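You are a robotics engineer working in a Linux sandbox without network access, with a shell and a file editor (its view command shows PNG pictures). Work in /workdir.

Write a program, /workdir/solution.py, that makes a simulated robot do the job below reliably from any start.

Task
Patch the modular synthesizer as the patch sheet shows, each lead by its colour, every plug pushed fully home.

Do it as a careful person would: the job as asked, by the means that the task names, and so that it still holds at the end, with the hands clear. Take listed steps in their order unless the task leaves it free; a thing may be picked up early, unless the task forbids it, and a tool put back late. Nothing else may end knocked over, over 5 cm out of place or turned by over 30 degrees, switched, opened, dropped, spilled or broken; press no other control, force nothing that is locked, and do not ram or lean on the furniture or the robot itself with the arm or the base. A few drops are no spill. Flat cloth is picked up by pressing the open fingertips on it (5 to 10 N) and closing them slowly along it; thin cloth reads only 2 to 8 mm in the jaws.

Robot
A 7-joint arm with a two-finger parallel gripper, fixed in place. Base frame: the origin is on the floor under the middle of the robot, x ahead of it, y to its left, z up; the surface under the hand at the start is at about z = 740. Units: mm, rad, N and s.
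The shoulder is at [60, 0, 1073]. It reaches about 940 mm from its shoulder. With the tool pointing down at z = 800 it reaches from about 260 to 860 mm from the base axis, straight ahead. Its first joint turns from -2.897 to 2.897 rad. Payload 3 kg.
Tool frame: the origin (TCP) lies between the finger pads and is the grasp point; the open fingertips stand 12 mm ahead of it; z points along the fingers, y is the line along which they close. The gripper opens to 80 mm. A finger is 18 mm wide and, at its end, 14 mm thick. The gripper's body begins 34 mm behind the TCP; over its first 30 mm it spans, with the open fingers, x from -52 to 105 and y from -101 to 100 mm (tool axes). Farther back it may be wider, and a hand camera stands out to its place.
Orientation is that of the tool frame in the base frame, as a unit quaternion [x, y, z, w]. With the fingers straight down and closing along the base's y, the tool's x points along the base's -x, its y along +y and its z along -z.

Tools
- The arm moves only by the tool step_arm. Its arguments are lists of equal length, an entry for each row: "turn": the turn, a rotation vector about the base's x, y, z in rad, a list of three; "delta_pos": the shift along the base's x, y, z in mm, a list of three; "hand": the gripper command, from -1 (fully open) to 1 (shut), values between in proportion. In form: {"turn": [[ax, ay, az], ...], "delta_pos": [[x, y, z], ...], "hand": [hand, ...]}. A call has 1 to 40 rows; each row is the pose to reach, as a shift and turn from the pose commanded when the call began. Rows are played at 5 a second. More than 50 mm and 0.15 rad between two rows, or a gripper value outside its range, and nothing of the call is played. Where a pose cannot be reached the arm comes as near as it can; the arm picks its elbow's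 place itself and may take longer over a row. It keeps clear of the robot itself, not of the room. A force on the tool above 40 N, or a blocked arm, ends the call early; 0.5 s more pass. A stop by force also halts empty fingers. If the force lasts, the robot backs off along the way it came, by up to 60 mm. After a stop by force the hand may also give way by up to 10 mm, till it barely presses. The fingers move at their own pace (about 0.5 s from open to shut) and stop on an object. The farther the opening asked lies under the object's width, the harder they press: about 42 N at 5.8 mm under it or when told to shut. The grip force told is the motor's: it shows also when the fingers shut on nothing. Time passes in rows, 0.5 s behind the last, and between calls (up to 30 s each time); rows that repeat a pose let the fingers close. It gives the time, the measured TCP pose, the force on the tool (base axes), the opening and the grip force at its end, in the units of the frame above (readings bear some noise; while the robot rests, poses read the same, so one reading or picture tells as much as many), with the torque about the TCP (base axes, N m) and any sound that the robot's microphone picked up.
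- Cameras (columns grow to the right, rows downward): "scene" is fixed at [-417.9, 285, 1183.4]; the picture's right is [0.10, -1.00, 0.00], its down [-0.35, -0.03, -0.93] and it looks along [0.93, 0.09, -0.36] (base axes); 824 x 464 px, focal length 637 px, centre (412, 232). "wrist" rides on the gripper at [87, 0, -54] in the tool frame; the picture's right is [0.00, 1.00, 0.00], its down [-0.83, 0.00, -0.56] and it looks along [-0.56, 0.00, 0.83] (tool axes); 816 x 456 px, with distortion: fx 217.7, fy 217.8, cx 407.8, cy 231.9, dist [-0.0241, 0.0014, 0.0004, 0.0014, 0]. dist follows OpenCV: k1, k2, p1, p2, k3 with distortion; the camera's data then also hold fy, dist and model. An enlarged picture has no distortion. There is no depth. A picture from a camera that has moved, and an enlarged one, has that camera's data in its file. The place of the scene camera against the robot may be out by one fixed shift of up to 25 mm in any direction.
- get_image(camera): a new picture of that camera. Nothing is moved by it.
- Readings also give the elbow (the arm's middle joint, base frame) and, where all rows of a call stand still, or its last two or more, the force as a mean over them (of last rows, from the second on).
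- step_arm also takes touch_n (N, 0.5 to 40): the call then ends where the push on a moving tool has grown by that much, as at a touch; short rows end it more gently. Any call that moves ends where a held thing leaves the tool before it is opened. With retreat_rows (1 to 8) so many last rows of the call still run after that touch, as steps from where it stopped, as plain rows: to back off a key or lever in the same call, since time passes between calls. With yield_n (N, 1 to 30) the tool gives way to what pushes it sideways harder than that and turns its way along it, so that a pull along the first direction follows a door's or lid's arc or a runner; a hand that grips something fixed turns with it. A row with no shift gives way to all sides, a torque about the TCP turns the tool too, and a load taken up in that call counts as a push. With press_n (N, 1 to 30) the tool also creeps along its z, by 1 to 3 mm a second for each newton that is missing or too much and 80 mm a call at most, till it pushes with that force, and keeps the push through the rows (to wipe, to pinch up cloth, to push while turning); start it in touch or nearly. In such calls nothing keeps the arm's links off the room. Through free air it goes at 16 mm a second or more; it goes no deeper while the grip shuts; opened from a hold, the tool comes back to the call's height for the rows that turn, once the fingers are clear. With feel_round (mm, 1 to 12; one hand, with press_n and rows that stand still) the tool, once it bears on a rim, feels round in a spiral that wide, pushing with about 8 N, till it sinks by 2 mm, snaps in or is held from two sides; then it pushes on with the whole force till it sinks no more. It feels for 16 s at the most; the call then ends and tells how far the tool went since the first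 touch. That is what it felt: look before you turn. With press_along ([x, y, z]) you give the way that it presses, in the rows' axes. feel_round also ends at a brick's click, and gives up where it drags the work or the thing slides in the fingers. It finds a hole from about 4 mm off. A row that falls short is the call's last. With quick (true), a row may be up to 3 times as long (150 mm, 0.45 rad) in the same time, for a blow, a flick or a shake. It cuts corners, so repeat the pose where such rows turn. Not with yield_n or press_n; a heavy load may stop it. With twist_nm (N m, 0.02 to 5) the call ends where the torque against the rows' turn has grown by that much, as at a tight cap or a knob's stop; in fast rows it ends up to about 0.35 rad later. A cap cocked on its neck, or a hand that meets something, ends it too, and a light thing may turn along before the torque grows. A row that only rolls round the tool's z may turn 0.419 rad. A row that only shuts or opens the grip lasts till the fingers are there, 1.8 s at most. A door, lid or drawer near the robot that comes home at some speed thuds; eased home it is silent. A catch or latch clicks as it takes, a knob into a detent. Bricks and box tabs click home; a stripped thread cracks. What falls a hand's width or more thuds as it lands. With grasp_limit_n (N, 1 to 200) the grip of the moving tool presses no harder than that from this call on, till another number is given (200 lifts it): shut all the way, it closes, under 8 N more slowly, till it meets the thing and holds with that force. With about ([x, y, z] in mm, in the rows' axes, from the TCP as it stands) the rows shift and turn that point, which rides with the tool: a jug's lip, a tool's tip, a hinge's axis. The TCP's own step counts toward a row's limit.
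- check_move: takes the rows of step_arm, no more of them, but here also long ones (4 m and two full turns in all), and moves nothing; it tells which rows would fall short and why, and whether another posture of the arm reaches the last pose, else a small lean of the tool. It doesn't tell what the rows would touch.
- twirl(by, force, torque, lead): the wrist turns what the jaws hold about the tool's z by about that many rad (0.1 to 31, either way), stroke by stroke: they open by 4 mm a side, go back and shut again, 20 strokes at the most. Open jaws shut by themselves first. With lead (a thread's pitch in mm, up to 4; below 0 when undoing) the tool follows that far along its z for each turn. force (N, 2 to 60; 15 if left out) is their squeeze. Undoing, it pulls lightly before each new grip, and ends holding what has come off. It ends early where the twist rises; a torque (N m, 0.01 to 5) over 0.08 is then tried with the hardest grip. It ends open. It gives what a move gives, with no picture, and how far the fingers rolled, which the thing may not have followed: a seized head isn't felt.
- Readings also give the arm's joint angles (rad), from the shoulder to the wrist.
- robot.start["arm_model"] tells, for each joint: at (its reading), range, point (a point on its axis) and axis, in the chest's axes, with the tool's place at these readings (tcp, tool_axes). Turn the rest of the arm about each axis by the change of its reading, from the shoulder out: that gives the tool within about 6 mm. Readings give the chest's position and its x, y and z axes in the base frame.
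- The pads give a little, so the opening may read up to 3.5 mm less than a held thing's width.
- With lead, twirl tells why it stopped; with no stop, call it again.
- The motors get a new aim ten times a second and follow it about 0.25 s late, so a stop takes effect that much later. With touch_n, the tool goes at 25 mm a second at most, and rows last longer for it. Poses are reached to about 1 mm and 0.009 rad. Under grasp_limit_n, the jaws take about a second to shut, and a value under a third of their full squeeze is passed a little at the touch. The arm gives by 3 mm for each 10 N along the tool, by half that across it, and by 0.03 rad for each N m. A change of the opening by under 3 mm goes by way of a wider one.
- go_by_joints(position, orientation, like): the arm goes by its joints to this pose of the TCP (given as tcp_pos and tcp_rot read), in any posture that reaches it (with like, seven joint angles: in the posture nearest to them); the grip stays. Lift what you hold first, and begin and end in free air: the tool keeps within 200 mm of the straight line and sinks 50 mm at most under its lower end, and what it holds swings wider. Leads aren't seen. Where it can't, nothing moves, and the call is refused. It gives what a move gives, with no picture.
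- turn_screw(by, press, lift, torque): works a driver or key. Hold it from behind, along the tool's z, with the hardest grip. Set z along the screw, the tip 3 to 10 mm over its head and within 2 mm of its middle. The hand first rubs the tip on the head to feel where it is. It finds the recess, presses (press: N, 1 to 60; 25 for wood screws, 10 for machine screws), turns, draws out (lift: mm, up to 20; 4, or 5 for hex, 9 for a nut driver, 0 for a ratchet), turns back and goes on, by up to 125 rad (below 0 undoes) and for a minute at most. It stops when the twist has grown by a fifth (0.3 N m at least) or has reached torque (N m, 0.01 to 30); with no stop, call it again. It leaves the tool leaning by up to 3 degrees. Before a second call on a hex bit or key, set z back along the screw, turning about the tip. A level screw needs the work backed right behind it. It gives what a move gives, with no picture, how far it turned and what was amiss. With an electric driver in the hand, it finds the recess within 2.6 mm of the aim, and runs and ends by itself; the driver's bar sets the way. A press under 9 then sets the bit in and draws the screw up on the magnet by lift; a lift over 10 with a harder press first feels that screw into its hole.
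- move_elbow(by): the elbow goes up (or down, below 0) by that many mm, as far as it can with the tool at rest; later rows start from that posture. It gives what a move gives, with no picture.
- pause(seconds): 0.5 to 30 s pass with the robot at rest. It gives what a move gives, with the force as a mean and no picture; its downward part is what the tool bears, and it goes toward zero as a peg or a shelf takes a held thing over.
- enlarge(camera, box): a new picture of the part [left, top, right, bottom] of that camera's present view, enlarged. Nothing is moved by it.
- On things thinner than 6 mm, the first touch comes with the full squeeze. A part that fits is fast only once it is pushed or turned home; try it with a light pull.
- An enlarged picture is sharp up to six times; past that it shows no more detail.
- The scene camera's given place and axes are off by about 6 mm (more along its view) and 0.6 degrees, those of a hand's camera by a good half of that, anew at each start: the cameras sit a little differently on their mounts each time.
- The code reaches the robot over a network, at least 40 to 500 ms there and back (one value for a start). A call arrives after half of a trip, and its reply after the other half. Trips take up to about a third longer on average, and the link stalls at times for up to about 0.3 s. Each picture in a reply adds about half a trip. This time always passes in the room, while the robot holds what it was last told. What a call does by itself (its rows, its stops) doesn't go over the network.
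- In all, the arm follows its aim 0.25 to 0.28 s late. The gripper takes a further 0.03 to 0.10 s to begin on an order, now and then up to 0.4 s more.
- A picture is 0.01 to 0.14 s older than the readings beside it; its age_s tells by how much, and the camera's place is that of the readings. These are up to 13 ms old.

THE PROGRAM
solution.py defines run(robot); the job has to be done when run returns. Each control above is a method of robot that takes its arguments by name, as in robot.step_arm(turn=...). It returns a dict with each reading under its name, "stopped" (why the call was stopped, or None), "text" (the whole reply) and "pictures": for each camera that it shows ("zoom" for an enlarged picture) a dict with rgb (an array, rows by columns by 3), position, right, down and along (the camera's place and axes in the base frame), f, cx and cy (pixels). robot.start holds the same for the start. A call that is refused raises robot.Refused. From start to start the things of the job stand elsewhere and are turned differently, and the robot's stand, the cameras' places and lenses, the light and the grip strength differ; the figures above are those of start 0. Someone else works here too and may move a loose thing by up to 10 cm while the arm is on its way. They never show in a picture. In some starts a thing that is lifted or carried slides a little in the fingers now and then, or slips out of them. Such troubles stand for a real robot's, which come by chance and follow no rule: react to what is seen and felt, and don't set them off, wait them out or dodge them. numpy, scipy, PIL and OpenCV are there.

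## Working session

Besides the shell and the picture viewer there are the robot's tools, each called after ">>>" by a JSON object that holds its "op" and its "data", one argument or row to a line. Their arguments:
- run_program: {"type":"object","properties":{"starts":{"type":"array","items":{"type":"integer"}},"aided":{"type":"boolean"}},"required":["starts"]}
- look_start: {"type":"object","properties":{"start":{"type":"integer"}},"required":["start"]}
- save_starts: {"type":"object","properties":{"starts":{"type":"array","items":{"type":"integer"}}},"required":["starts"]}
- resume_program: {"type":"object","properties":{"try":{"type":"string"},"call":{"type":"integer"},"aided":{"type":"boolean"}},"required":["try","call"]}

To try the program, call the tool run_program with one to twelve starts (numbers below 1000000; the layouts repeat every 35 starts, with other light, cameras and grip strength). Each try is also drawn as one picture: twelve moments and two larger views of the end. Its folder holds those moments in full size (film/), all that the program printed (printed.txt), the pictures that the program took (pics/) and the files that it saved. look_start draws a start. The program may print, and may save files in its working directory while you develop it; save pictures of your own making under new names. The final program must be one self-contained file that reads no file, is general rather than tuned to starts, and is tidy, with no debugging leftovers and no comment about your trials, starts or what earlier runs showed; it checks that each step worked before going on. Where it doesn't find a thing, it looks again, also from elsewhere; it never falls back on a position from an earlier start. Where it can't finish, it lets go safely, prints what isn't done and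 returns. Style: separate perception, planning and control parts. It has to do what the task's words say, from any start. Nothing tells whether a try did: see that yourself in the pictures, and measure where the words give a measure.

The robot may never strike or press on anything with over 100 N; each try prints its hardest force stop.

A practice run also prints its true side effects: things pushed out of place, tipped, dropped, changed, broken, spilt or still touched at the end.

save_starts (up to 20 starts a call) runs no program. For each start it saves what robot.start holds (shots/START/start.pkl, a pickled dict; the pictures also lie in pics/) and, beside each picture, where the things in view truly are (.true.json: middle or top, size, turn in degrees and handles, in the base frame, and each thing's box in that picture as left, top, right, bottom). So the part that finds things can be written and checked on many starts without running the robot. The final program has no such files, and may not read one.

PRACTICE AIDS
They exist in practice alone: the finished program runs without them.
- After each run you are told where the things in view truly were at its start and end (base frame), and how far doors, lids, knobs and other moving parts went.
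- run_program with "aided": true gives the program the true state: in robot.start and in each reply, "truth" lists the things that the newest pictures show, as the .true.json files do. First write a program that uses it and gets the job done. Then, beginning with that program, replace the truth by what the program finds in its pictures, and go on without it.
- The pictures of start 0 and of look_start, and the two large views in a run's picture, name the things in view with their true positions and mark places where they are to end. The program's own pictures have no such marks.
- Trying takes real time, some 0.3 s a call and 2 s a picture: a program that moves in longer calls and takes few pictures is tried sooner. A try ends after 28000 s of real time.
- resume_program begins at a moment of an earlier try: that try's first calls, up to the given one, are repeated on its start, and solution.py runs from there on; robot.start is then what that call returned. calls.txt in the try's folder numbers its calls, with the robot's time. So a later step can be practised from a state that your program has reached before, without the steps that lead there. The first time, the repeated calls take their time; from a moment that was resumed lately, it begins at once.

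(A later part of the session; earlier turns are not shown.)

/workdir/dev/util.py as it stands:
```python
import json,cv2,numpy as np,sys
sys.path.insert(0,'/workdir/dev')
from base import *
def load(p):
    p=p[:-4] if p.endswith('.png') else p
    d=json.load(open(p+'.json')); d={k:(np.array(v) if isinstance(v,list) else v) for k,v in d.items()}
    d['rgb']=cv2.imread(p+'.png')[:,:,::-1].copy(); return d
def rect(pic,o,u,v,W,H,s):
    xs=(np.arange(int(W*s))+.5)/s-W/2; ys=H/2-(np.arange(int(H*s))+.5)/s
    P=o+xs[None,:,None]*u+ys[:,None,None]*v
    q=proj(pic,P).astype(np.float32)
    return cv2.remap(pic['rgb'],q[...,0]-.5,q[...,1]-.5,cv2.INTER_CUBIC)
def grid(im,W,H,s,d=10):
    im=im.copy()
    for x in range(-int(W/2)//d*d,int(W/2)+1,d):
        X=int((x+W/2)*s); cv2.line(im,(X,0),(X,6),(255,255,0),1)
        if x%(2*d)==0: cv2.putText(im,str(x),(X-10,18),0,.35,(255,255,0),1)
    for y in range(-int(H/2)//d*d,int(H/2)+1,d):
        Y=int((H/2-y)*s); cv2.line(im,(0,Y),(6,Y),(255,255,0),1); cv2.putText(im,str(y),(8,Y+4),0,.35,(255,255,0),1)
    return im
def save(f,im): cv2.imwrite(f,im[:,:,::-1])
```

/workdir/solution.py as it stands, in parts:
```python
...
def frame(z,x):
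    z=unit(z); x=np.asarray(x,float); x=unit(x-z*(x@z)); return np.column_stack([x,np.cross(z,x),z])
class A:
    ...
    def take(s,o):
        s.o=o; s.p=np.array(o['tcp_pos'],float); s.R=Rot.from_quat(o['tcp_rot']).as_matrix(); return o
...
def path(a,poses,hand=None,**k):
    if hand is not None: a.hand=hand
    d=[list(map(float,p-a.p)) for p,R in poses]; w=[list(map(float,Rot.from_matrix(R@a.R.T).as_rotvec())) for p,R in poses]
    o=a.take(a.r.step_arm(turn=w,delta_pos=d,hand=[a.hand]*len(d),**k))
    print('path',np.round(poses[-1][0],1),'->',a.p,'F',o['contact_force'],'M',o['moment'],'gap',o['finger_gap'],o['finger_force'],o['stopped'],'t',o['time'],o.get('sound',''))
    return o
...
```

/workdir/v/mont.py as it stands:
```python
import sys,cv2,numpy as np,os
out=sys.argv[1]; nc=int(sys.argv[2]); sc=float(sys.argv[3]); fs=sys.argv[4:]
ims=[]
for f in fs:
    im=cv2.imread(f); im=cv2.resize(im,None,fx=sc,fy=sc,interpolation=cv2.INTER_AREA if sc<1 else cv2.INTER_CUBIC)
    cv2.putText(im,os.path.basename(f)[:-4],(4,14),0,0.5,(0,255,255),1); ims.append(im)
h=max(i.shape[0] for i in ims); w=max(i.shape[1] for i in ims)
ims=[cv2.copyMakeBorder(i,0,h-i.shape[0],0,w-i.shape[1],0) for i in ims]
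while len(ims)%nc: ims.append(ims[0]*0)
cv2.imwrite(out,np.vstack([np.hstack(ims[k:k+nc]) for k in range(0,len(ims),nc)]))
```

>>> {"op": "run_program", "data": {
  "starts": [0],
  "aided": true
}}

```text
start 0: the program ran to its end; ended at 35 s after 31 calls; force stops 0; side effects: blue patch b is still touched; picture: runs/005_start0/film.png
truly, at the start (base frame, mm): blue patch lead middle [252.0, 509.0, 742.0]; blue patch plug middle [164.0, 437.0, 745.0], turned -39.0 degrees; blue patch plug middle [199.0, 408.0, 745.0], turned -39.0 degrees; red patch lead middle [399.0, 659.0, 742.0]; red patch plug middle [311.0, 587.0, 746.0], turned -39.0 degrees; red patch plug middle [347.0, 558.0, 745.0], turned -39.0 degrees; green patch lead middle [408.0, 180.0, 742.0]; green patch plug middle [274.0, 320.0, 745.0], turned -139.0 degrees; green patch plug middle [542.0, 41.0, 745.0], turned -139.0 degrees; orange patch lead middle [694.0, 238.0, 742.0]; orange patch plug middle [605.0, 168.0, 745.0], turned -41.0 degrees; orange patch plug middle [640.0, 138.0, 745.0], turned -41.0 degrees; purple patch lead middle [777.0, 253.0, 742.0]; purple patch plug middle [722.0, 154.0, 745.0], turned -17.0 degrees; purple patch plug middle [766.0, 140.0, 745.0], turned -17.0 degrees; modular synthesizer middle [484.0, 342.0, 768.0], turned -49.0 degrees
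truly, at the end (base frame, mm): blue patch lead middle [259.0, 525.0, 829.0]; blue patch plug middle [161.0, 442.0, 748.0], turned -61.0 degrees; blue patch plug middle [322.0, 459.0, 856.0], turned 49.0 degrees; red patch lead middle [400.0, 660.0, 742.0]; red patch plug middle [301.0, 601.0, 746.0], turned -49.0 degrees; red patch plug middle [347.0, 558.0, 745.0], turned -39.0 degrees; green patch lead middle [408.0, 180.0, 742.0]; green patch plug middle [274.0, 320.0, 745.0], turned -139.0 degrees; green patch plug middle [542.0, 41.0, 745.0], turned -139.0 degrees; orange patch plug middle [640.0, 138.0, 745.0], turned -41.0 degrees; purple patch lead middle [777.0, 253.0, 742.0]; purple patch plug middle [722.0, 154.0, 745.0], turned -17.0 degrees; purple patch plug middle [766.0, 140.0, 745.0], turned -17.0 degrees; modular synthesizer middle [484.0, 342.0, 768.0], turned -49.0 degrees; address label middle [178.0, 670.0, 815.0], turned -45.0 degrees; label feeder middle [197.0, 689.0, 777.0], turned -45.0 degrees
s asked; the commanded pose now lies on the row's line, as far along as the tool got t 21.5 real 5.1 []
    {'name': 'blue patch plug', 'centre': [157.0, 449.0, 746.0], 'yaw': 140.0, 'tilt': 90, 'foot_top_z': [738.0, 753.0]}
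    {'name': 'blue patch plug', 'centre': [316.0, 466.0, 789.0], 'yaw': 41.0, 'tilt': 77, 'foot_top_z': [778.0, 801.0]}
    {'name': 'modular synthesizer', 'centre': [484.0, 342.0, 768.0], 'yaw': -49.0, 'tilt': 0, 'foot_top_z': [740.0, 796.0]}
path [311.9 470.9 813.6] -> [311.  472.  814.6] F [-2.8, 2.0, 1.7] M [0.02, 0.06, 0.0] gap 10.5 8.0 None t 24.7 
    {'name': 'blue patch plug', 'centre': [160.0, 447.0, 746.0], 'yaw': 139.0, 'tilt': 90, 'foot_top_z': [739.0, 752.0]}
    {'name': 'blue patch plug', 'centre': [319.0, 463.0, 799.0], 'yaw': 44.0, 'tilt': 55, 'foot_top_z': [780.0, 819.0]}
    {'name': 'modular synthesizer', 'centre': [484.0, 342.0, 768.0], 'yaw': -49.0, 'tilt': 0, 'foot_top_z': [740.0, 796.0]}
path [319.1 462.6 822.5] -> [319.9 462.1 821.8] F [0.2, 0.5, 1.2] M [0.01, 0.0, 0.02] gap 10.6 7.9 None t 27.8 
    {'name': 'blue patch plug', 'centre': [162.0, 444.0, 746.0], 'yaw': -33.0, 'tilt': 90, 'foot_top_z': [738.0, 753.0]}
    {'name': 'blue patch plug', 'centre': [324.0, 457.0, 803.0], 'yaw': 49.0, 'tilt': 26, 'foot_top_z': [778.0, 828.0]}
    {'name': 'modular synthesizer', 'centre': [484.0, 342.0, 768.0], 'yaw': -49.0, 'tilt': 0, 'foot_top_z': [740.0, 796.0]}
path [325.2 455.5 826. ] -> [325.4 455.3 826.1] F [-0.6, 0.7, -0.3] M [-0.05, 0.02, 0.01] gap 10.6 7.9 None t 31.0 
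    {'name': 'blue patch plug', 'centre': [163.0, 444.0, 746.0], 'yaw': -36.0, 'tilt': 90, 'foot_top_z': [738.0, 753.0]}
    {'name': 'blue patch plug', 'centre': [328.0, 452.0, 806.0], 'yaw': 49.0, 'tilt': 10, 'foot_top_z': [781.0, 832.0]}
    {'name': 'modular synthesizer', 'centre': [484.0, 342.0, 768.0], 'yaw': -49.0, 'tilt': 0, 'foot_top_z': [740.0, 796.0]}
go [318.8 462.8 826.1] -> [318.  462.9 826.1] angerr 0.000 F [0.2, -0.7, 0.1] gap 9.9 42.4 None t 32.8 real 2.1 []
go [318.  462.9 876.1] -> [319.  462.2 875.7] angerr 0.000 F [0.4, 0.4, -0.9] gap 9.9 42.1 None t 34.1 real 2.8 []
    {'name': 'blue patch plug', 'centre': [161.0, 442.0, 748.0], 'yaw': -61.0, 'tilt': 74, 'foot_top_z': [734.0, 762.0]}
    {'name': 'blue patch plug', 'centre': [322.0, 459.0, 856.0], 'yaw': 49.0, 'tilt': 10, 'foot_top_z': [831.0, 882.0]}
    {'name': 'modular synthesizer', 'centre': [484.0, 342.0, 768.0], 'yaw': -49.0, 'tilt': 0, 'foot_top_z': [740.0, 796.0]}
```

```bash
cd /workdir; grep -v "name'" runs/005_start0/printed.txt | head -12; python3 v/mont.py v/m.png 4 0.55 $(ls runs/005_start0/pics/*.png | grep -v 000_)
```

```text
go [208.4 419.7 903. ] -> [208.6 420.7 903.7] angerr 0.006 F [0.6, 0.3, -0.7] gap 23.2 0.0 None t 2.9 real 2.1 []
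go [208.4 419.7 768. ] -> [208.4 419.5 767. ] angerr 0.005 F [0.2, 0.0, -0.3] gap 23.2 0.0 None t 4.6 real 1.4 []
go [208.4 419.7 761. ] -> [208.5 419.9 761.5] angerr 0.003 F [-0.2, 0.3, 0.8] gap 23.2 0.1 None t 5.9 real 1.0 []
go [208.4 419.7 747. ] -> [208.7 418.3 752.6] angerr 0.001 F [0.1, 1.0, 0.0] gap 23.2 0.0 stopped in row 5: the force on the tool changed by as much as was asked; the commanded pose now lies on the row's line, as far along as the tool got t 7.7 real 2.1 []
go [208.4 419.7 754.1] -> [207.9 420.4 754.3] angerr 0.003 F [-0.1, -0.5, 0.5] gap 23.2 0.0 None t 8.8 real 0.9 []
go [207.9 420.4 754.3] -> [208.1 420.8 754.2] angerr 0.008 F [0.3, -0.2, -0.3] gap 10.2 7.0 None t 11.5 real 3.5 []
go [208.1 420.8 824.2] -> [208.8 418.7 823.8] angerr 0.003 F [-0.6, -0.5, -0.7] gap 10.2 6.6 None t 13.8 real 3.7 []
go [291.6 494.8 831.7] -> [291.2 496.2 831.9] angerr 0.008 F [0.8, 0.0, 0.3] gap 10.2 6.8 None t 17.6 real 7.4 []
go [302.7 482.  801.7] -> [302.4 481.3 800.6] angerr 0.007 F [-0.3, 0.3, 0.0] gap 10.2 6.8 None t 19.0 real 4.0 []
go [312.9 469.2 800.6] -> [307.6 475.8 801.2] angerr 0.008 F [0.2, 0.5, 0.2] gap 10.2 6.4 stopped in row 8: the force on the tool changed by as much as was asked; the commanded pose now lies on the row's line, as far along as the tool got t 21.5 real 5.1 []
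path [311.9 470.9 813.6] -> [311.  472.  814.6] F [-2.8, 2.0, 1.7] M [0.02, 0.06, 0.0] gap 10.5 8.0 None t 24.7 
path [319.1 462.6 822.5] -> [319.9 462.1 821.8] F [0.2, 0.5, 1.2] M [0.01, 0.0, 0.02] gap 10.6 7.9 None t 27.8 
```

View /workdir/v/m.png

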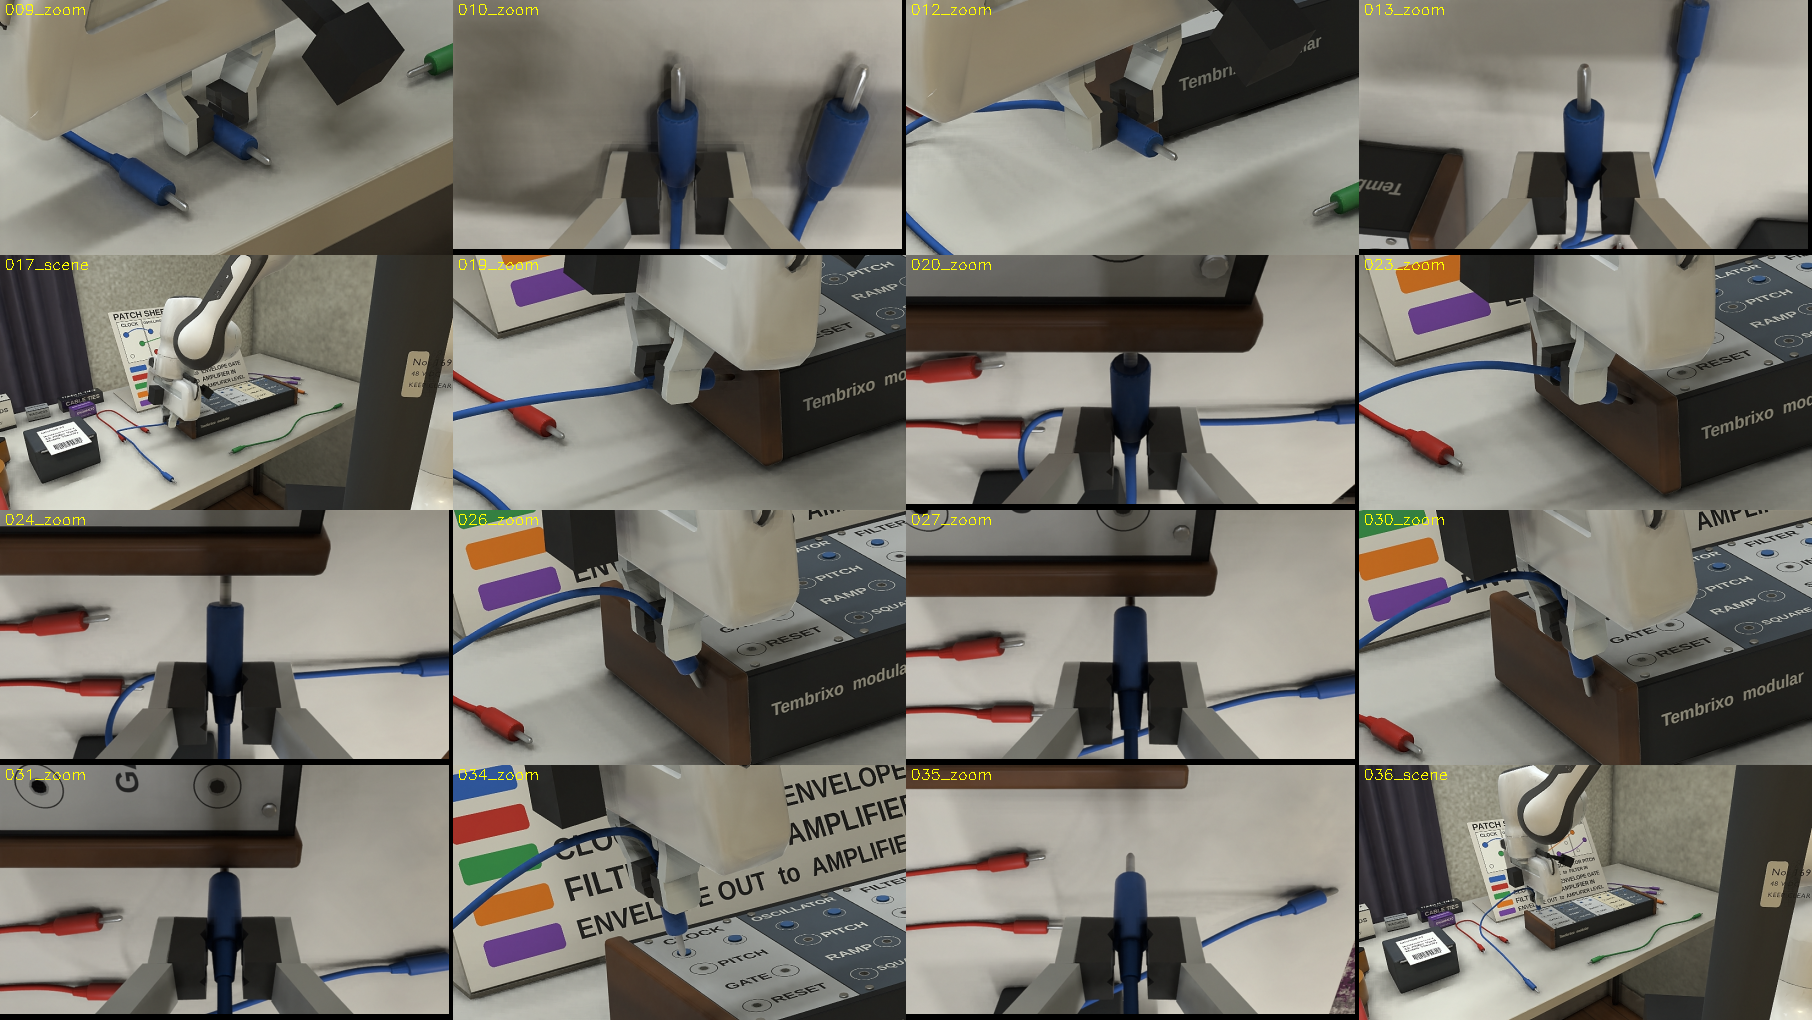

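```bash
cd /workdir; mkdir -p src; cat > src/a_geom.py <<'E'
"""Patches a modular synthesizer as its patch sheet shows.

Each plug is picked up from above, stood upright in a light grip by rolling its tip against the
synthesizer's case, and pushed into its jack under the eye of the hand camera.
Lengths are in mm, angles in rad and forces in N; places are in the robot's base frame.
"""
import itertools
from dataclasses import dataclass

import cv2
import numpy as np
from scipy import ndimage
from scipy.optimize import least_squares
from scipy.spatial.transform import Rotation

# ======================================================================================
# The things and the hand
# ======================================================================================

UP = np.array([0.0, 0.0, 1.0])
TABLE_GUESS = 740.0

HUES = {"blue": 217.0, "red": 2.0, "green": 133.0, "orange": 27.0, "purple": 275.0}

# Synthesizer, in its own frame: x along the modules, y to the back, z up from the panel.
MODULES, ROWS = 5, 3
MODULE_PITCH = 66.04
MODULE_SHADES = (0.75, 0.3, 0.72, 0.66, 0.3)
PANEL_HALF_DEPTH = 64.25
ROW_PLACES = ((-17.0, 12.0), (17.0, -16.0), (-17.0, -44.0))
JACKS = np.array([[(m - 2) * MODULE_PITCH + x, y, 0.0] for m in range(MODULES) for x, y in ROW_PLACES])
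CASE_HALF = np.array([179.0, 73.0])
PANEL_HEIGHT, CASE_HEIGHT = 52.0, 56.0

# ======================================================================================
# Geometry
# ======================================================================================


def unit(v):
    v = np.asarray(v, float)
    return v / max(np.linalg.norm(v), 1e-9)


def level(v):
    """The horizontal direction of v."""
    return unit([v[0], v[1], 0.0])


def heading(angle):
    return np.array([np.cos(angle), np.sin(angle), 0.0])


def turn(vector):
    return Rotation.from_rotvec(vector).as_matrix()


def turn_between(start, end):
    return Rotation.from_matrix(end @ start.T).as_rotvec()


def angle_between(a, b):
    return float(np.arccos(np.clip(unit(a) @ unit(b), -1.0, 1.0)))


def axes(z, x):
    """The rotation whose z axis is z and whose x axis is as near to x as can be."""
    z = unit(z)
    x = unit(x - z * (x @ z))
    return np.column_stack([x, np.cross(z, x), z])


@dataclass
class Pose:
    p: np.ndarray
    R: np.ndarray

    def out(self, local):
        """Base coordinates of points given in this frame."""
        return np.asarray(local, float) @ self.R.T + self.p

    def into(self, points):
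        """This frame's coordinates of points given in the base frame."""
        return (np.asarray(points, float) - self.p) @ self.R

    def shifted(self, by):
        return Pose(self.p + by, self.R)

    @staticmethod
    def placing(local, at, R):
        """The pose with axes R that puts its point `local` at `at`."""
        return Pose(at - R @ np.asarray(local, float), R)

E
cat > src/b_view.py <<'E'

# ======================================================================================
# Perception: pictures
# ======================================================================================


class View:
    """A picture with its camera. `mount` corrects the camera's stated place (shift, turn)."""

    def __init__(self, picture, mount=None):
        self.rgb = picture["rgb"]
        stated = np.column_stack([picture["right"], picture["down"], picture["along"]])
        self.stated = Pose(np.array(picture["position"], float), Rotation.from_matrix(stated).as_matrix())
        self.focal = np.array([picture["f"], picture.get("fy", picture["f"])], float)
        self.centre = np.array([picture["cx"], picture["cy"]], float) - 0.5
        self.dist = np.array(picture.get("dist", np.zeros(5)), float)
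        self.size = np.array(self.rgb.shape[1::-1])
        self.set_mount(np.zeros(6) if mount is None else mount)

    def set_mount(self, mount):
        self.pose = Pose(self.stated.out(mount[:3]), self.stated.R @ turn(mount[3:]))

    def project(self, points):
        """Pixels of points; those behind or far beside the camera land outside the picture."""
        local = self.pose.into(points)
        depth = np.maximum(local[..., 2], 1e-3)
        x, y = local[..., 0] / depth, local[..., 1] / depth
        r2 = np.minimum(x * x + y * y, 9.0)
        k1, k2, p1, p2, k3 = self.dist
        gain = 1 + r2 * (k1 + r2 * (k2 + r2 * k3))
        xy = np.clip(x * y, -9.0, 9.0)
        bent = np.stack([x * gain + 2 * p1 * xy + p2 * (r2 + 2 * np.minimum(x * x, 9.0)),
                         y * gain + 2 * p2 * xy + p1 * (r2 + 2 * np.minimum(y * y, 9.0))], -1)
        return np.clip(bent * self.focal + self.centre, -1e4, 1e4)

    def rays(self, pixels):
        pixels = np.asarray(pixels, float)
        matrix = np.array([[self.focal[0], 0, self.centre[0]], [0, self.focal[1], self.centre[1]], [0, 0, 1]])
        flat = cv2.undistortPoints(pixels.reshape(-1, 1, 2), matrix, self.dist).reshape(pixels.shape)
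        rays = np.concatenate([flat, np.ones(flat.shape[:-1] + (1,))], -1) @ self.pose.R.T
        return rays / np.linalg.norm(rays, axis=-1, keepdims=True)

    def on_plane(self, pixels, point, normal=UP):
        rays = self.rays(pixels)
        return self.pose.p + rays * (((point - self.pose.p) @ normal) / (rays @ normal))[..., None]

    def shows(self, pixels, margin=0):
        return np.all((pixels >= margin) & (pixels <= self.size - 1 - margin), axis=-1)

    def scale(self, points):
        """Pixels per mm at these points."""
        return self.focal[0] / np.maximum(self.pose.into(points)[..., 2], 1.0)

    def sample(self, image, points, outside=0):
        """Values of an image of this view at the pixels of points."""
        return pick(image, self.project(points), outside)


def pick(image, pixels, outside=0):
    """Interpolated values of an image at pixels of any shape (..., 2)."""
    flat = pixels.reshape(-1, 2).astype(np.float32)
    count = len(flat)
    block = np.zeros((-(-count // 1024) * 1024, 2), np.float32)
    block[:count] = flat
    values = cv2.remap(image, block.reshape(-1, 1024, 2), None, cv2.INTER_LINEAR,
                       borderMode=cv2.BORDER_CONSTANT, borderValue=(outside,) * 4)
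    return values.reshape((-1,) + image.shape[2:])[:count].reshape(pixels.shape[:-1] + image.shape[2:])


def plane_grid(pose, half_x, half_y, step):
    """Points of a frame's xy plane, as rows along y and columns along x."""
    xs = np.arange(-round(half_x / step), round(half_x / step) + 1) * step
    ys = np.arange(-round(half_y / step), round(half_y / step) + 1) * step
    x, y = np.meshgrid(xs, ys)
    return pose.out(np.stack([x, y, np.zeros_like(x)], -1))


def grey(rgb):
    return cv2.cvtColor(rgb, cv2.COLOR_RGB2GRAY).astype(np.float32)

E
cat > src/c_panel.py <<'E'

# ======================================================================================
# Perception: the synthesizer
# ======================================================================================


def flat_pose(x, y, z, yaw):
    return Pose(np.array([x, y, z], float), turn(UP * yaw))


def panel_template(step):
    """The panel's pattern of light and dark modules in their dark case."""
    local = plane_grid(flat_pose(0, 0, 0, 0), CASE_HALF[0], PANEL_HALF_DEPTH + 5, step)
    module = np.floor(local[..., 0] / MODULE_PITCH + MODULES / 2).astype(int)
    inside = (module >= 0) & (module < MODULES) & (np.abs(local[..., 1]) < PANEL_HALF_DEPTH)
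    shade = np.where(inside, np.take(MODULE_SHADES, module, mode="clip"), 0.22)
    return cv2.GaussianBlur(shade.astype(np.float32), (0, 0), 3.0 / step)


def match_panel(view, around, reach, yaws, step):
    """The best match of the panel's pattern near a point of its plane: (score, pose)."""
    template, shades = panel_template(step), grey(view.rgb)
    best = (-1.0, None)
    for yaw in yaws:
        grid = plane_grid(flat_pose(*around, yaw), reach + CASE_HALF[0], reach + CASE_HALF[1], step)
        plan = cv2.GaussianBlur(view.sample(shades, grid, float(shades.mean())), (0, 0), 3.0 / step)
        scores = cv2.matchTemplate(plan, template, cv2.TM_CCOEFF_NORMED)
        _, score, _, (col, row) = cv2.minMaxLoc(scores)
        if score > best[0]:
            middle = grid[row + template.shape[0] // 2, col + template.shape[1] // 2]
            best = (score, flat_pose(*middle, yaw))
    return best


def yaw_of(pose):
    return float(np.arctan2(pose.R[1, 0], pose.R[0, 0]))


def find_panel(view, around, reach):
    """The panel's rough pose in one view: (score, pose). Its front faces the robot's side."""
    facing = np.arctan2(around[1], around[0]) - np.pi / 2
    _, rough = match_panel(view, around, reach, facing + np.radians(np.arange(-90, 91, 6)), 6.0)
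    return max((match_panel(view, rough.p + UP * lift, 45.0, yaw_of(rough) + np.radians(np.arange(-5, 5.1, 1.0)), 2.0)
                for lift in (-8.0, 0.0, 8.0)), key=lambda match: match[0])


def jack_pixels(view, panel, reach):
    """The jacks that a view shows within `reach` of where they are expected: (indices, pixels)."""
    step, span = 0.25, 9.5
    radius = np.linalg.norm(plane_grid(flat_pose(0, 0, 0, 0), span, span, step), axis=-1)
    ring = np.exp(-0.5 * ((radius - 7.2) / 0.45) ** 2)
    hole = 1 / (1 + np.exp((radius - 2.1) / 0.3))
    shades = grey(view.rgb)
    found, pixels = [], []
    for index, jack in enumerate(JACKS):
        at = panel.out(jack)
        grid = plane_grid(Pose(at, panel.R), span + reach, span + reach, step)
        if not view.shows(view.project(at), 12 * view.scale(at)):
            continue
        dark_module = MODULE_SHADES[index // ROWS] < 0.5
        template = (1.5 * ring - 0.6 * hole if dark_module else -0.5 * ring - hole).astype(np.float32)
        scores = cv2.matchTemplate(view.sample(shades, grid), template, cv2.TM_CCOEFF_NORMED)
        _, score, _, (col, row) = cv2.minMaxLoc(scores)
        if score < 0.55 or not (0 < col < scores.shape[1] - 1 and 0 < row < scores.shape[0] - 1):
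            continue
        peak = np.array([col + peak_offset(scores[row, col - 1:col + 2]), row + peak_offset(scores[row - 1:row + 2, col])])
        offset = (peak - (scores.shape[0] - 1) / 2) * step
        found.append(index)
        pixels.append(view.project(panel.out(jack + [*offset, 0.0])))
    return np.array(found, int), np.array(pixels).reshape(-1, 2)


def peak_offset(three):
    left, middle, right = three
    return 0.5 * (left - right) / min(left - 2 * middle + right, -1e-9)

E
cat > dev/build.sh <<'E'
#!/bin/bash
# usage: build.sh [extra files...]
cd /workdir; cat src/*.py > lib.py; cat lib.py "$@" > solution.py
E
chmod +x dev/build.sh; dev/build.sh; cat > dev/t_panel.py <<'E'
import sys,pickle,json,time; sys.path.insert(0,'/workdir')
from lib import *
res={}
for i in range(35):
    s=pickle.load(open(f'shots/{i}/start.pkl','rb'))
    tr=[t for c in('scene','wrist') for t in json.load(open(f'shots/{i}/pics/000_{c}.true.json'))['things'] if 'synth' in t['name']]
    out=[];t0=time.time()
    for c in('scene','wrist'):
        v=View(s['pictures'][c]); a=np.array(s['tcp_pos'],float); a[2]=792
        sc,p=find_panel(v,a,500)
        out.append((round(sc,2),np.round(p.p).tolist(),round(np.degrees(yaw_of(p)))))
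    res[i]=out
    print(i,*out,(tr[0]['centre'][:2],tr[0]['yaw']) if tr else None,'%.1f'%(time.time()-t0))
json.dump(res,open('dev/rough.json','w'))
E
python3 dev/t_panel.py
```

```text
0 (0.92, [505.0, 353.0, 792.0], -49) (0.92, [482.0, 346.0, 784.0], -49) ([484.0, 342.0], -49.0) 0.4
1 (0.94, [440.0, 217.0, 792.0], -50) (0.94, [437.0, 238.0, 792.0], -49) None 0.4
2 (0.91, [585.0, 377.0, 800.0], -48) (0.96, [542.0, 382.0, 792.0], -49) None 0.3
3 (0.94, [546.0, 239.0, 800.0], -49) (0.93, [503.0, 224.0, 792.0], -48) None 0.4
4 (0.95, [567.0, 353.0, 792.0], -37) (0.94, [569.0, 364.0, 792.0], -37) ([571.0, 362.0], -37.0) 0.3
5 (0.95, [480.0, 304.0, 784.0], -43) (0.93, [470.0, 324.0, 784.0], -42) ([466.0, 317.0], -42.0) 0.3
6 (0.95, [544.0, 281.0, 792.0], -48) (0.94, [567.0, 288.0, 784.0], -48) None 0.4
7 (0.94, [564.0, 237.0, 800.0], -52) (0.94, [542.0, 246.0, 792.0], -52) ([539.0, 249.0], -52.0) 0.4
8 (0.92, [510.0, 142.0, 800.0], -43) (0.94, [512.0, 158.0, 792.0], -43) ([513.0, 157.0], -43.0) 0.4
9 (0.93, [445.0, 386.0, 800.0], -60) (0.77, [443.0, 383.0, 800.0], -61) ([451.0, 387.0], -60.0) 0.4
10 (0.93, [604.0, 372.0, 792.0], -51) (0.95, [565.0, 364.0, 792.0], -50) ([563.0, 366.0], -49.0) 0.4
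11 (0.93, [471.0, 357.0, 800.0], -43) (0.88, [436.0, 361.0, 792.0], -43) None 0.3
12 (0.94, [430.0, 381.0, 800.0], -54) (0.93, [442.0, 369.0, 784.0], -53) ([434.0, 367.0], -53.0) 0.4
13 (0.94, [557.0, 233.0, 784.0], -49) (0.95, [553.0, 227.0, 792.0], -49) None 0.4
14 (0.92, [553.0, 362.0, 800.0], -41) (0.94, [520.0, 362.0, 792.0], -42) ([517.0, 362.0], -42.0) 0.4
15 (0.95, [552.0, 258.0, 792.0], -43) (0.94, [537.0, 253.0, 784.0], -43) None 0.4
16 (0.93, [511.0, -104.0, 792.0], -87) (0.93, [520.0, -95.0, 784.0], -87) ([512.0, -99.0], -87.0) 0.4
17 (0.93, [484.0, 347.0, 792.0], -49) (0.94, [505.0, 360.0, 784.0], -50) ([502.0, 354.0], -50.0) 0.4
18 (0.93, [495.0, 275.0, 792.0], -38) (0.94, [478.0, 273.0, 792.0], -38) ([476.0, 273.0], -38.0) 0.4
19 (0.93, [492.0, 444.0, 784.0], -45) (0.94, [468.0, 443.0, 784.0], -45) ([462.0, 443.0], -45.0) 0.4
20 (0.95, [510.0, 339.0, 792.0], -46) (0.94, [531.0, 347.0, 784.0], -46) ([530.0, 341.0], -46.0) 0.4
21 (0.92, [556.0, 220.0, 792.0], -46) (0.89, [538.0, 236.0, 784.0], -45) ([534.0, 234.0], -46.0) 0.4
22 (0.94, [477.0, 392.0, 792.0], -42) (0.94, [451.0, 397.0, 792.0], -42) ([452.0, 395.0], -42.0) 0.4
23 (0.9, [500.0, 232.0, 800.0], -49) (0.89, [455.0, 237.0, 792.0], -50) ([456.0, 234.0], -49.0) 0.3
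24 (0.92, [566.0, 377.0, 800.0], -41) (0.94, [564.0, 375.0, 792.0], -42) None 0.3
25 (0.93, [359.0, 332.0, 800.0], -39) (0.92, [386.0, 330.0, 784.0], -39) ([381.0, 322.0], -40.0) 0.3
26 (0.93, [532.0, 268.0, 784.0], -43) (0.95, [535.0, 269.0, 792.0], -42) None 0.3
27 (0.94, [275.0, -430.0, 784.0], -142) (0.95, [290.0, -426.0, 792.0], -141) ([291.0, -427.0], -141.0) 0.4
28 (0.93, [428.0, 211.0, 800.0], -52) (0.94, [450.0, 221.0, 784.0], -52) ([443.0, 223.0], -53.0) 0.4
29 (0.94, [607.0, -116.0, 800.0], -85) (0.95, [599.0, -103.0, 784.0], -86) None 0.4
30 (0.92, [499.0, 222.0, 800.0], -41) (0.94, [507.0, 213.0, 792.0], -41) None 0.4
31 (0.93, [464.0, 341.0, 792.0], -43) (0.94, [453.0, 359.0, 792.0], -43) ([445.0, 362.0], -43.0) 0.3
32 (0.94, [508.0, -95.0, 800.0], -94) (0.94, [507.0, -105.0, 792.0], -94) ([507.0, -105.0], -94.0) 0.3
33 (0.94, [634.0, 280.0, 784.0], -41) (0.95, [642.0, 288.0, 800.0], -41) None 0.3
34 (0.94, [493.0, 256.0, 784.0], -50) (0.94, [469.0, 262.0, 784.0], -50) ([469.0, 260.0], -50.0) 0.4
```

```bash
cd /workdir; cat > dev/rec.py <<'E'


import pickle as _pk, time as _tm
class Recorder:
    def __init__(s,robot):
        s._r=robot; s.start=robot.start; s.Refused=robot.Refused; s.log=[]; s.t0=_tm.time(); s._add('start',{},robot.start,0)
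    def _add(s,name,k,o,dt):
        o=dict(o)
        if 'pictures' in o: o['pictures']={c:{**p,'rgb':cv2.imencode('.png',p['rgb'])[1]} for c,p in o['pictures'].items()}
        s.log.append((name,k,o,dt))
    def __getattr__(s,name):
        def f(**k):
            t=_tm.time(); o=getattr(s._r,name)(**k); s._add(name,k,o,_tm.time()-t); return o
        return f
    def save(s):
        _pk.dump(s.log,open('log.pkl','wb')); print('real time %.0f s, calls %d'%(_tm.time()-s.t0,len(s.log)))
E
cat >> dev/util.py <<'E'
def loadlog(run):
    import glob,pickle
    L=pickle.load(open(glob.glob(f'/workdir/runs/{run}*/log.pkl')[0],'rb'))
    for n,k,o,dt in L:
        for p in o.get('pictures',{}).values(): p['rgb']=cv2.imdecode(p['rgb'],1)
    return L
E
cat > dev/e3.py <<'E'
def run(robot):
    robot=Recorder(robot)
    try: run2(robot)
    finally: robot.save()
def run2(robot):
    s=robot.start
    a=np.array(s['tcp_pos'],float); aim=Pose(a.copy(),Rotation.from_quat(s['tcp_rot']).as_matrix()); a[2]=792
    sc,P=find_panel(View(s['pictures']['wrist']),a,500); P.p[2]=792
    u,v=P.R[:,0],P.R[:,1]
    def go(t,hold=1,**k):
        nonlocal aim
        d=t.p-aim.p; w=turn_between(aim.R,t.R); n=int(max(1,np.ceil(np.linalg.norm(d)/45),np.ceil(np.linalg.norm(w)/0.14)))
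        fr=list(np.arange(1,n+1)/n)+[1]*hold
        o=robot.step_arm(turn=[list(w*f) for f in fr],delta_pos=[list(d*f) for f in fr],hand=[-1]*len(fr),**k); aim=t
        R=Rotation.from_quat(o['tcp_rot']).as_matrix()
        print(o['time'],np.round(o['tcp_pos']-t.p,1),np.round(turn_between(t.R,R),3),o['stopped'])
    def shot(pts=None):
        V=View(robot.get_image(camera='wrist')['pictures']['wrist'])
        q=V.project(P.out(JACKS) if pts is None else pts); lo=np.maximum(q.min(0)-20,0); hi=np.minimum(q.max(0)+20,V.size)
        robot.enlarge(camera='wrist',box=[int(lo[0]),int(lo[1]),int(hi[0]),int(hi[1])])
    go(Pose(P.out([0,-10,190]),axes(-UP,-v))); shot()
    go(Pose(P.out([0,-70,190]),axes(-UP+0.55*v,-v))); shot()
    go(Pose(P.out([-110,-20,190]),axes(-UP,-u))); shot()
    go(Pose(P.out([0,-20,190]),axes(-UP,-v)))
    go(Pose(P.out([110,-20,190]),axes(-UP,u))); shot()
    t=Pose(P.out([0,-10,90]),axes(-UP,-v)); go(t); shot()
    if s['tcp_pos'][0]>500:
      pts=P.out(JACKS[3:12])
      for d in([0,0,0],[0,0,0],[.5,0,0],[.5,0,0],[.5,0,0],[0,1,0],[0,1,0],[-2,0,0],[0,0,-2],[0,0,-5],[0,0,-5],[0,0,-5]):
        t=t.shifted(d); go(t)
        V=View(robot.enlarge(camera='wrist',box=[250,120,570,300])['pictures']['zoom'])
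      o=robot.pause(seconds=1.0); print(o['tcp_pos']-t.p)
      robot.enlarge(camera='wrist',box=[250,120,570,300])
E
dev/build.sh dev/rec.py dev/e3.py
```

```text
(no output)
```

>>> {"op": "run_program", "data": {
  "starts": [0,9,19,30]
}}

```text
start 0: the program ran to its end; ended at 41 s after 42 calls; force stops 0; side effects: none; picture: runs/006_start0/film.png
truly, at the start (base frame, mm): blue patch lead middle [252.0, 509.0, 742.0]; blue patch plug middle [164.0, 437.0, 745.0], turned -39.0 degrees; blue patch plug middle [199.0, 408.0, 745.0], turned -39.0 degrees; red patch lead middle [399.0, 659.0, 742.0]; red patch plug middle [311.0, 587.0, 746.0], turned -39.0 degrees; red patch plug middle [347.0, 558.0, 745.0], turned -39.0 degrees; green patch lead middle [408.0, 180.0, 742.0]; green patch plug middle [274.0, 320.0, 745.0], turned -139.0 degrees; green patch plug middle [542.0, 41.0, 745.0], turned -139.0 degrees; orange patch lead middle [694.0, 238.0, 742.0]; orange patch plug middle [605.0, 168.0, 745.0], turned -41.0 degrees; orange patch plug middle [640.0, 138.0, 745.0], turned -41.0 degrees; purple patch lead middle [777.0, 253.0, 742.0]; purple patch plug middle [722.0, 154.0, 745.0], turned -17.0 degrees; purple patch plug middle [766.0, 140.0, 745.0], turned -17.0 degrees; modular synthesizer middle [484.0, 342.0, 768.0], turned -49.0 degrees
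truly, at the end (base frame, mm): blue patch lead middle [252.0, 509.0, 742.0]; blue patch plug middle [164.0, 437.0, 745.0], turned -39.0 degrees; blue patch plug middle [199.0, 408.0, 745.0], turned -39.0 degrees; red patch lead middle [399.0, 659.0, 742.0]; red patch plug middle [311.0, 587.0, 746.0], turned -39.0 degrees; red patch plug middle [347.0, 558.0, 745.0], turned -39.0 degrees; green patch lead middle [408.0, 180.0, 742.0]; green patch plug middle [274.0, 320.0, 745.0], turned -139.0 degrees; green patch plug middle [542.0, 41.0, 745.0], turned -139.0 degrees; orange patch lead middle [694.0, 238.0, 742.0]; orange patch plug middle [640.0, 138.0, 745.0], turned -41.0 degrees; purple patch lead middle [777.0, 253.0, 742.0]; purple patch plug middle [722.0, 154.0, 745.0], turned -17.0 degrees; purple patch plug middle [766.0, 140.0, 745.0], turned -17.0 degrees; modular synthesizer middle [484.0, 342.0, 768.0], turned -49.0 degrees; patch sheet middle [664.0, 525.0, 873.0], turned -47.0 degrees
2.3 [-0.4  0.   1.4] [-0.004  0.    -0.005] None
4.7 [-0.2  0.1  0.1] [-0.002 -0.001  0.004] None
8.8 [ 1.4  0.1 -1.4] [ 0.002 -0.001 -0.   ] None
12.8 [-1.6  0.5  0.3] [0.002 0.005 0.004] None
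16.1 [ 0.9 -0.7 -0.8] [0.003 0.003 0.002] None
20.1 [-0.   0.6  0. ] [-0.003  0.003 -0.   ] None
21.9 [-0.   0.4  0.1] [-0.003  0.003  0.004] None
23.4 [-0.   0.4  0.1] [-0.003  0.003  0.004] None
24.9 [-0.5  0.4  0.1] [-0.003  0.003  0.004] None
26.4 [0.2 0.7 0.3] [-0.003  0.003  0.004] None
27.9 [-0.3  0.7  0.3] [-0.003  0.003  0.004] None
29.3 [0.8 0.7 0.1] [-0.003  0.003  0.004] None
30.8 [ 0.8 -0.3  0.2] [-0.003  0.003  0.004] None
32.3 [0.5 0.8 0.4] [-0.003  0.003  0.004] None
33.7 [0.4 0.9 0.1] [-0.003  0.003  0.004] None
35.2 [-0.8 -0.3 -0.5] [-0.003  0.003  0.004] None
36.7 [-0.8  0.5 -0.3] [-0.003  0.003  0.004] None
38.1 [ 0.6 -0.2 -0.7] [-0.003  0.003  0.004] None
[ 0.55606508 -0.17551477 -0.7       ]
real time 59 s, calls 43

start 9: the program ran to its end; ended at 44 s after 42 calls; force stops 0; side effects: none; picture: runs/006_start9/film.png
truly, at the start (base frame, mm): blue patch lead middle [315.0, 739.0, 744.0]; blue patch plug middle [232.0, 662.0, 745.0], turned -29.0 degrees; blue patch plug middle [272.0, 640.0, 745.0], turned -29.0 degrees; red patch lead middle [266.0, 624.0, 742.0]; red patch plug middle [191.0, 539.0, 745.0], turned -30.0 degrees; red patch plug middle [231.0, 517.0, 745.0], turned -30.0 degrees; green patch lead middle [284.0, 316.0, 742.0]; green patch plug middle [144.0, 451.0, 745.0], turned -137.0 degrees; green patch plug middle [424.0, 182.0, 745.0], turned -137.0 degrees; orange patch lead middle [721.0, 311.0, 754.0]; orange patch plug middle [655.0, 243.0, 745.0], turned -6.0 degrees; orange patch plug middle [701.0, 239.0, 745.0], turned -6.0 degrees; purple patch lead middle [750.0, 240.0, 742.0]; purple patch plug middle [686.0, 143.0, 745.0], turned -10.0 degrees; purple patch plug middle [731.0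, 135.0, 745.0], turned -10.0 degrees; modular synthesizer middle [451.0, 387.0, 768.0], turned -60.0 degrees
truly, at the end (base frame, mm): blue patch lead middle [315.0, 739.0, 744.0]; blue patch plug middle [232.0, 662.0, 745.0], turned -29.0 degrees; blue patch plug middle [272.0, 640.0, 745.0], turned -29.0 degrees; red patch lead middle [266.0, 624.0, 742.0]; red patch plug middle [191.0, 539.0, 745.0], turned -30.0 degrees; red patch plug middle [231.0, 517.0, 745.0], turned -30.0 degrees; green patch lead middle [284.0, 316.0, 742.0]; green patch plug middle [144.0, 451.0, 745.0], turned -137.0 degrees; green patch plug middle [424.0, 182.0, 745.0], turned -137.0 degrees; orange patch lead middle [721.0, 311.0, 754.0]; orange patch plug middle [701.0, 239.0, 745.0], turned -6.0 degrees; purple patch lead middle [750.0, 240.0, 742.0]; purple patch plug middle [686.0, 143.0, 745.0], turned -10.0 degrees; purple patch plug middle [731.0, 135.0, 745.0], turned -10.0 degrees; modular synthesizer middle [451.0, 387.0, 768.0], turned -60.0 degrees; patch sheet middle [659.0, 525.0, 873.0], turned -41.0 degrees
2.5 [-1.2  2.   1.8] [0.004 0.001 0.004] None
5.1 [0.1 0.4 0.1] [0.003 0.    0.001] None
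9.6 [-1.  -0.3  0.6] [ 0.002 -0.001 -0.003] None
13.9 [ 0.2  0.  -0.5] [-0.003 -0.003 -0.002] None
17.3 [ 0.8  0.1 -0.6] [ 0.002  0.003 -0.002] None
21.5 [-0.4 -0.9 -0.9] [-0.001  0.002 -0.004] None
23.5 [-0.3 -1.  -0.7] [-0.001  0.002 -0.004] None
25.1 [-0.3 -1.  -0.7] [-0.001  0.002 -0.004] None
26.7 [-0.9 -1.  -0.7] [-0.001  0.002 -0.004] None
28.3 [ 0.3 -0.5 -0.5] [-0.001  0.002 -0.004] None
29.9 [-0.2 -0.4 -0.5] [-0.001  0.002 -0.004] None
31.6 [-0.5 -0.  -0.2] [-0.001  0.002 -0.004] None
33.3 [0.7 0.2 0.7] [-0.001  0.002 -0.004] None
34.9 [ 0.4 -0.   0.8] [-0.001  0.002 -0.004] None
36.5 [0.5 0.7 0.1] [-0.001  0.002 -0.004] None
38.1 [-0.4  0.5 -0.7] [-0.001  0.002 -0.004] None
39.7 [ 0.9  0.5 -0.7] [-0.001  0.002 -0.004] None
41.3 [-0.1 -0.  -0.2] [-0.001  0.002 -0.004] None
[-0.23123072 -0.03958347 -0.2       ]
real time 60 s, calls 43

start 19: the program ran to its end; ended at 19 s after 16 calls; force stops 0; side effects: none; picture: runs/006_start19/film.png
truly, at the start (base frame, mm): blue patch lead middle [192.0, 643.0, 742.0]; blue patch plug middle [95.0, 584.0, 745.0], turned -47.0 degrees; blue patch plug middle [127.0, 550.0, 745.0], turned -47.0 degrees; red patch lead middle [338.0, 620.0, 742.0]; red patch plug middle [234.0, 576.0, 745.0], turned -55.0 degrees; red patch plug middle [260.0, 538.0, 745.0], turned -55.0 degrees; green patch lead middle [399.0, 322.0, 742.0]; green patch plug middle [261.0, 458.0, 745.0], turned -138.0 degrees; green patch plug middle [537.0, 185.0, 745.0], turned -138.0 degrees; orange patch lead middle [659.0, 302.0, 742.0]; orange patch plug middle [562.0, 244.0, 745.0], turned -47.0 degrees; orange patch plug middle [593.0, 210.0, 745.0], turned -47.0 degrees; purple patch lead middle [718.0,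 138.0, 742.0]; purple patch plug middle [605.0, 130.0, 745.0], turned -74.0 degrees; purple patch plug middle [618.0, 86.0, 745.0], turned -74.0 degrees; modular synthesizer middle [462.0, 443.0, 768.0], turned -45.0 degrees
truly, at the end (base frame, mm): blue patch lead middle [192.0, 643.0, 742.0]; blue patch plug middle [95.0, 584.0, 745.0], turned -47.0 degrees; blue patch plug middle [127.0, 550.0, 745.0], turned -47.0 degrees; red patch lead middle [338.0, 620.0, 742.0]; red patch plug middle [234.0, 576.0, 745.0], turned -55.0 degrees; red patch plug middle [260.0, 538.0, 745.0], turned -55.0 degrees; green patch lead middle [399.0, 322.0, 742.0]; green patch plug middle [261.0, 458.0, 745.0], turned -138.0 degrees; green patch plug middle [537.0, 185.0, 745.0], turned -138.0 degrees; orange patch lead middle [659.0, 302.0, 742.0]; orange patch plug middle [562.0, 244.0, 745.0], turned -47.0 degrees; orange patch plug middle [593.0, 210.0, 745.0], turned -47.0 degrees; purple patch lead middle [718.0, 138.0, 742.0]; purple patch plug middle [605.0, 130.0, 745.0], turned -74.0 degrees; purple patch plug middle [618.0, 86.0, 745.0], turned -74.0 degrees; modular synthesizer middle [462.0, 443.0, 768.0], turned -45.0 degrees
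2.3 [ 0.7 -0.1 -1. ] [-0.004 -0.002  0.001] None
4.4 [0.  0.5 1.5] [-0.005 -0.002 -0.003] None
8.1 [-0.2 -0.1  1.5] [-0.003 -0.001  0.004] None
11.8 [ 0.5 -1.1  0.9] [ 0.003  0.003 -0.002] None
15.1 [ 1.4  1.3 -0.4] [ 0.001  0.002 -0.001] None
18.9 [-0.6  0.1  0.4] [ 0.001  0.003 -0.002] None
real time 30 s, calls 17

start 30: the program ran to its end; ended at 18 s after 16 calls; force stops 0; side effects: none; picture: runs/006_start30/film.png
truly, at the start (base frame, mm): blue patch lead middle [400.0, 594.0, 742.0]; blue patch plug middle [316.0, 528.0, 745.0], turned -40.0 degrees; blue patch plug middle [350.0, 498.0, 745.0], turned -40.0 degrees; red patch lead middle [410.0, 408.0, 742.0]; red patch plug middle [298.0, 388.0, 745.0], turned -68.0 degrees; red patch plug middle [315.0, 345.0, 745.0], turned -68.0 degrees; green patch lead middle [369.0, 158.0, 742.0]; green patch plug middle [246.0, 308.0, 745.0], turned -143.0 degrees; green patch plug middle [493.0, 9.0, 745.0], turned -144.0 degrees; orange patch plug middle [611.0, 1.0, 745.0], turned -30.0 degrees; orange patch plug middle [650.0, -23.0, 745.0], turned -30.0 degrees; purple patch lead middle [752.0, -51.0, 742.0]; purple patch plug middle [649.0, -97.0, 745.0], turned -54.0 degrees; purple patch plug middle [676.0, -134.0, 745.0], turned -54.0 degrees; address label middle [214.0, 564.0, 815.0], turned -45.0 degrees; label feeder middle [232.0, 583.0, 777.0], turned -45.0 degrees
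truly, at the end (base frame, mm): blue patch lead middle [400.0, 594.0, 742.0]; blue patch plug middle [316.0, 528.0, 745.0], turned -40.0 degrees; blue patch plug middle [350.0, 498.0, 745.0], turned -40.0 degrees; red patch lead middle [410.0, 408.0, 742.0]; red patch plug middle [298.0, 388.0, 745.0], turned -68.0 degrees; red patch plug middle [315.0, 345.0, 745.0], turned -68.0 degrees; green patch lead middle [369.0, 158.0, 742.0]; green patch plug middle [246.0, 308.0, 745.0], turned -143.0 degrees; green patch plug middle [493.0, 9.0, 745.0], turned -144.0 degrees; orange patch lead middle [686.0, 85.0, 742.0]; orange patch plug middle [611.0, 1.0, 745.0], turned -30.0 degrees; orange patch plug middle [650.0, -23.0, 745.0], turned -30.0 degrees; purple patch lead middle [752.0, -51.0, 742.0]; purple patch plug middle [649.0, -97.0, 745.0], turned -54.0 degrees; purple patch plug middle [676.0, -134.0, 745.0], turned -54.0 degrees; modular synthesizer middle [509.0, 219.0, 768.0], turned -41.0 degrees
2.8 [-1.7  1.5 -0.2] [ 0.  0. -0.] None
4.6 [-1.7  0.7  0.2] [-0.001 -0.001  0.002] None
8.1 [ 0.1 -0.4  0.1] [-0.003 -0.003 -0.   ] None
11.6 [-0.4 -0.1  0.1] [ 0.001 -0.002 -0.   ] None
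14.7 [ 0.1  0.4 -0.5] [-0.001  0.003 -0.003] None
18.2 [-0.7  0.2 -0.2] [ 0.003 -0.003 -0.   ] None
real time 28 s, calls 17
```

```bash
cd /workdir; ls runs; tail -n 30 runs/*6_start0/printed.txt; tail -qn1 runs/00[6-9]*/printed.txt
```

```text
002_start1
004_start0
005_start0
006_start0
006_start19
006_start30
006_start9
2.3 [-0.4  0.   1.4] [-0.004  0.    -0.005] None
4.7 [-0.2  0.1  0.1] [-0.002 -0.001  0.004] None
8.8 [ 1.4  0.1 -1.4] [ 0.002 -0.001 -0.   ] None
12.8 [-1.6  0.5  0.3] [0.002 0.005 0.004] None
16.1 [ 0.9 -0.7 -0.8] [0.003 0.003 0.002] None
20.1 [-0.   0.6  0. ] [-0.003  0.003 -0.   ] None
21.9 [-0.   0.4  0.1] [-0.003  0.003  0.004] None
23.4 [-0.   0.4  0.1] [-0.003  0.003  0.004] None
24.9 [-0.5  0.4  0.1] [-0.003  0.003  0.004] None
26.4 [0.2 0.7 0.3] [-0.003  0.003  0.004] None
27.9 [-0.3  0.7  0.3] [-0.003  0.003  0.004] None
29.3 [0.8 0.7 0.1] [-0.003  0.003  0.004] None
30.8 [ 0.8 -0.3  0.2] [-0.003  0.003  0.004] None
32.3 [0.5 0.8 0.4] [-0.003  0.003  0.004] None
33.7 [0.4 0.9 0.1] [-0.003  0.003  0.004] None
35.2 [-0.8 -0.3 -0.5] [-0.003  0.003  0.004] None
36.7 [-0.8  0.5 -0.3] [-0.003  0.003  0.004] None
38.1 [ 0.6 -0.2 -0.7] [-0.003  0.003  0.004] None
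[ 0.55606508 -0.17551477 -0.7       ]
real time 59 s, calls 43
real time 59 s, calls 43
real time 30 s, calls 17
real time 28 s, calls 17
real time 60 s, calls 43
```

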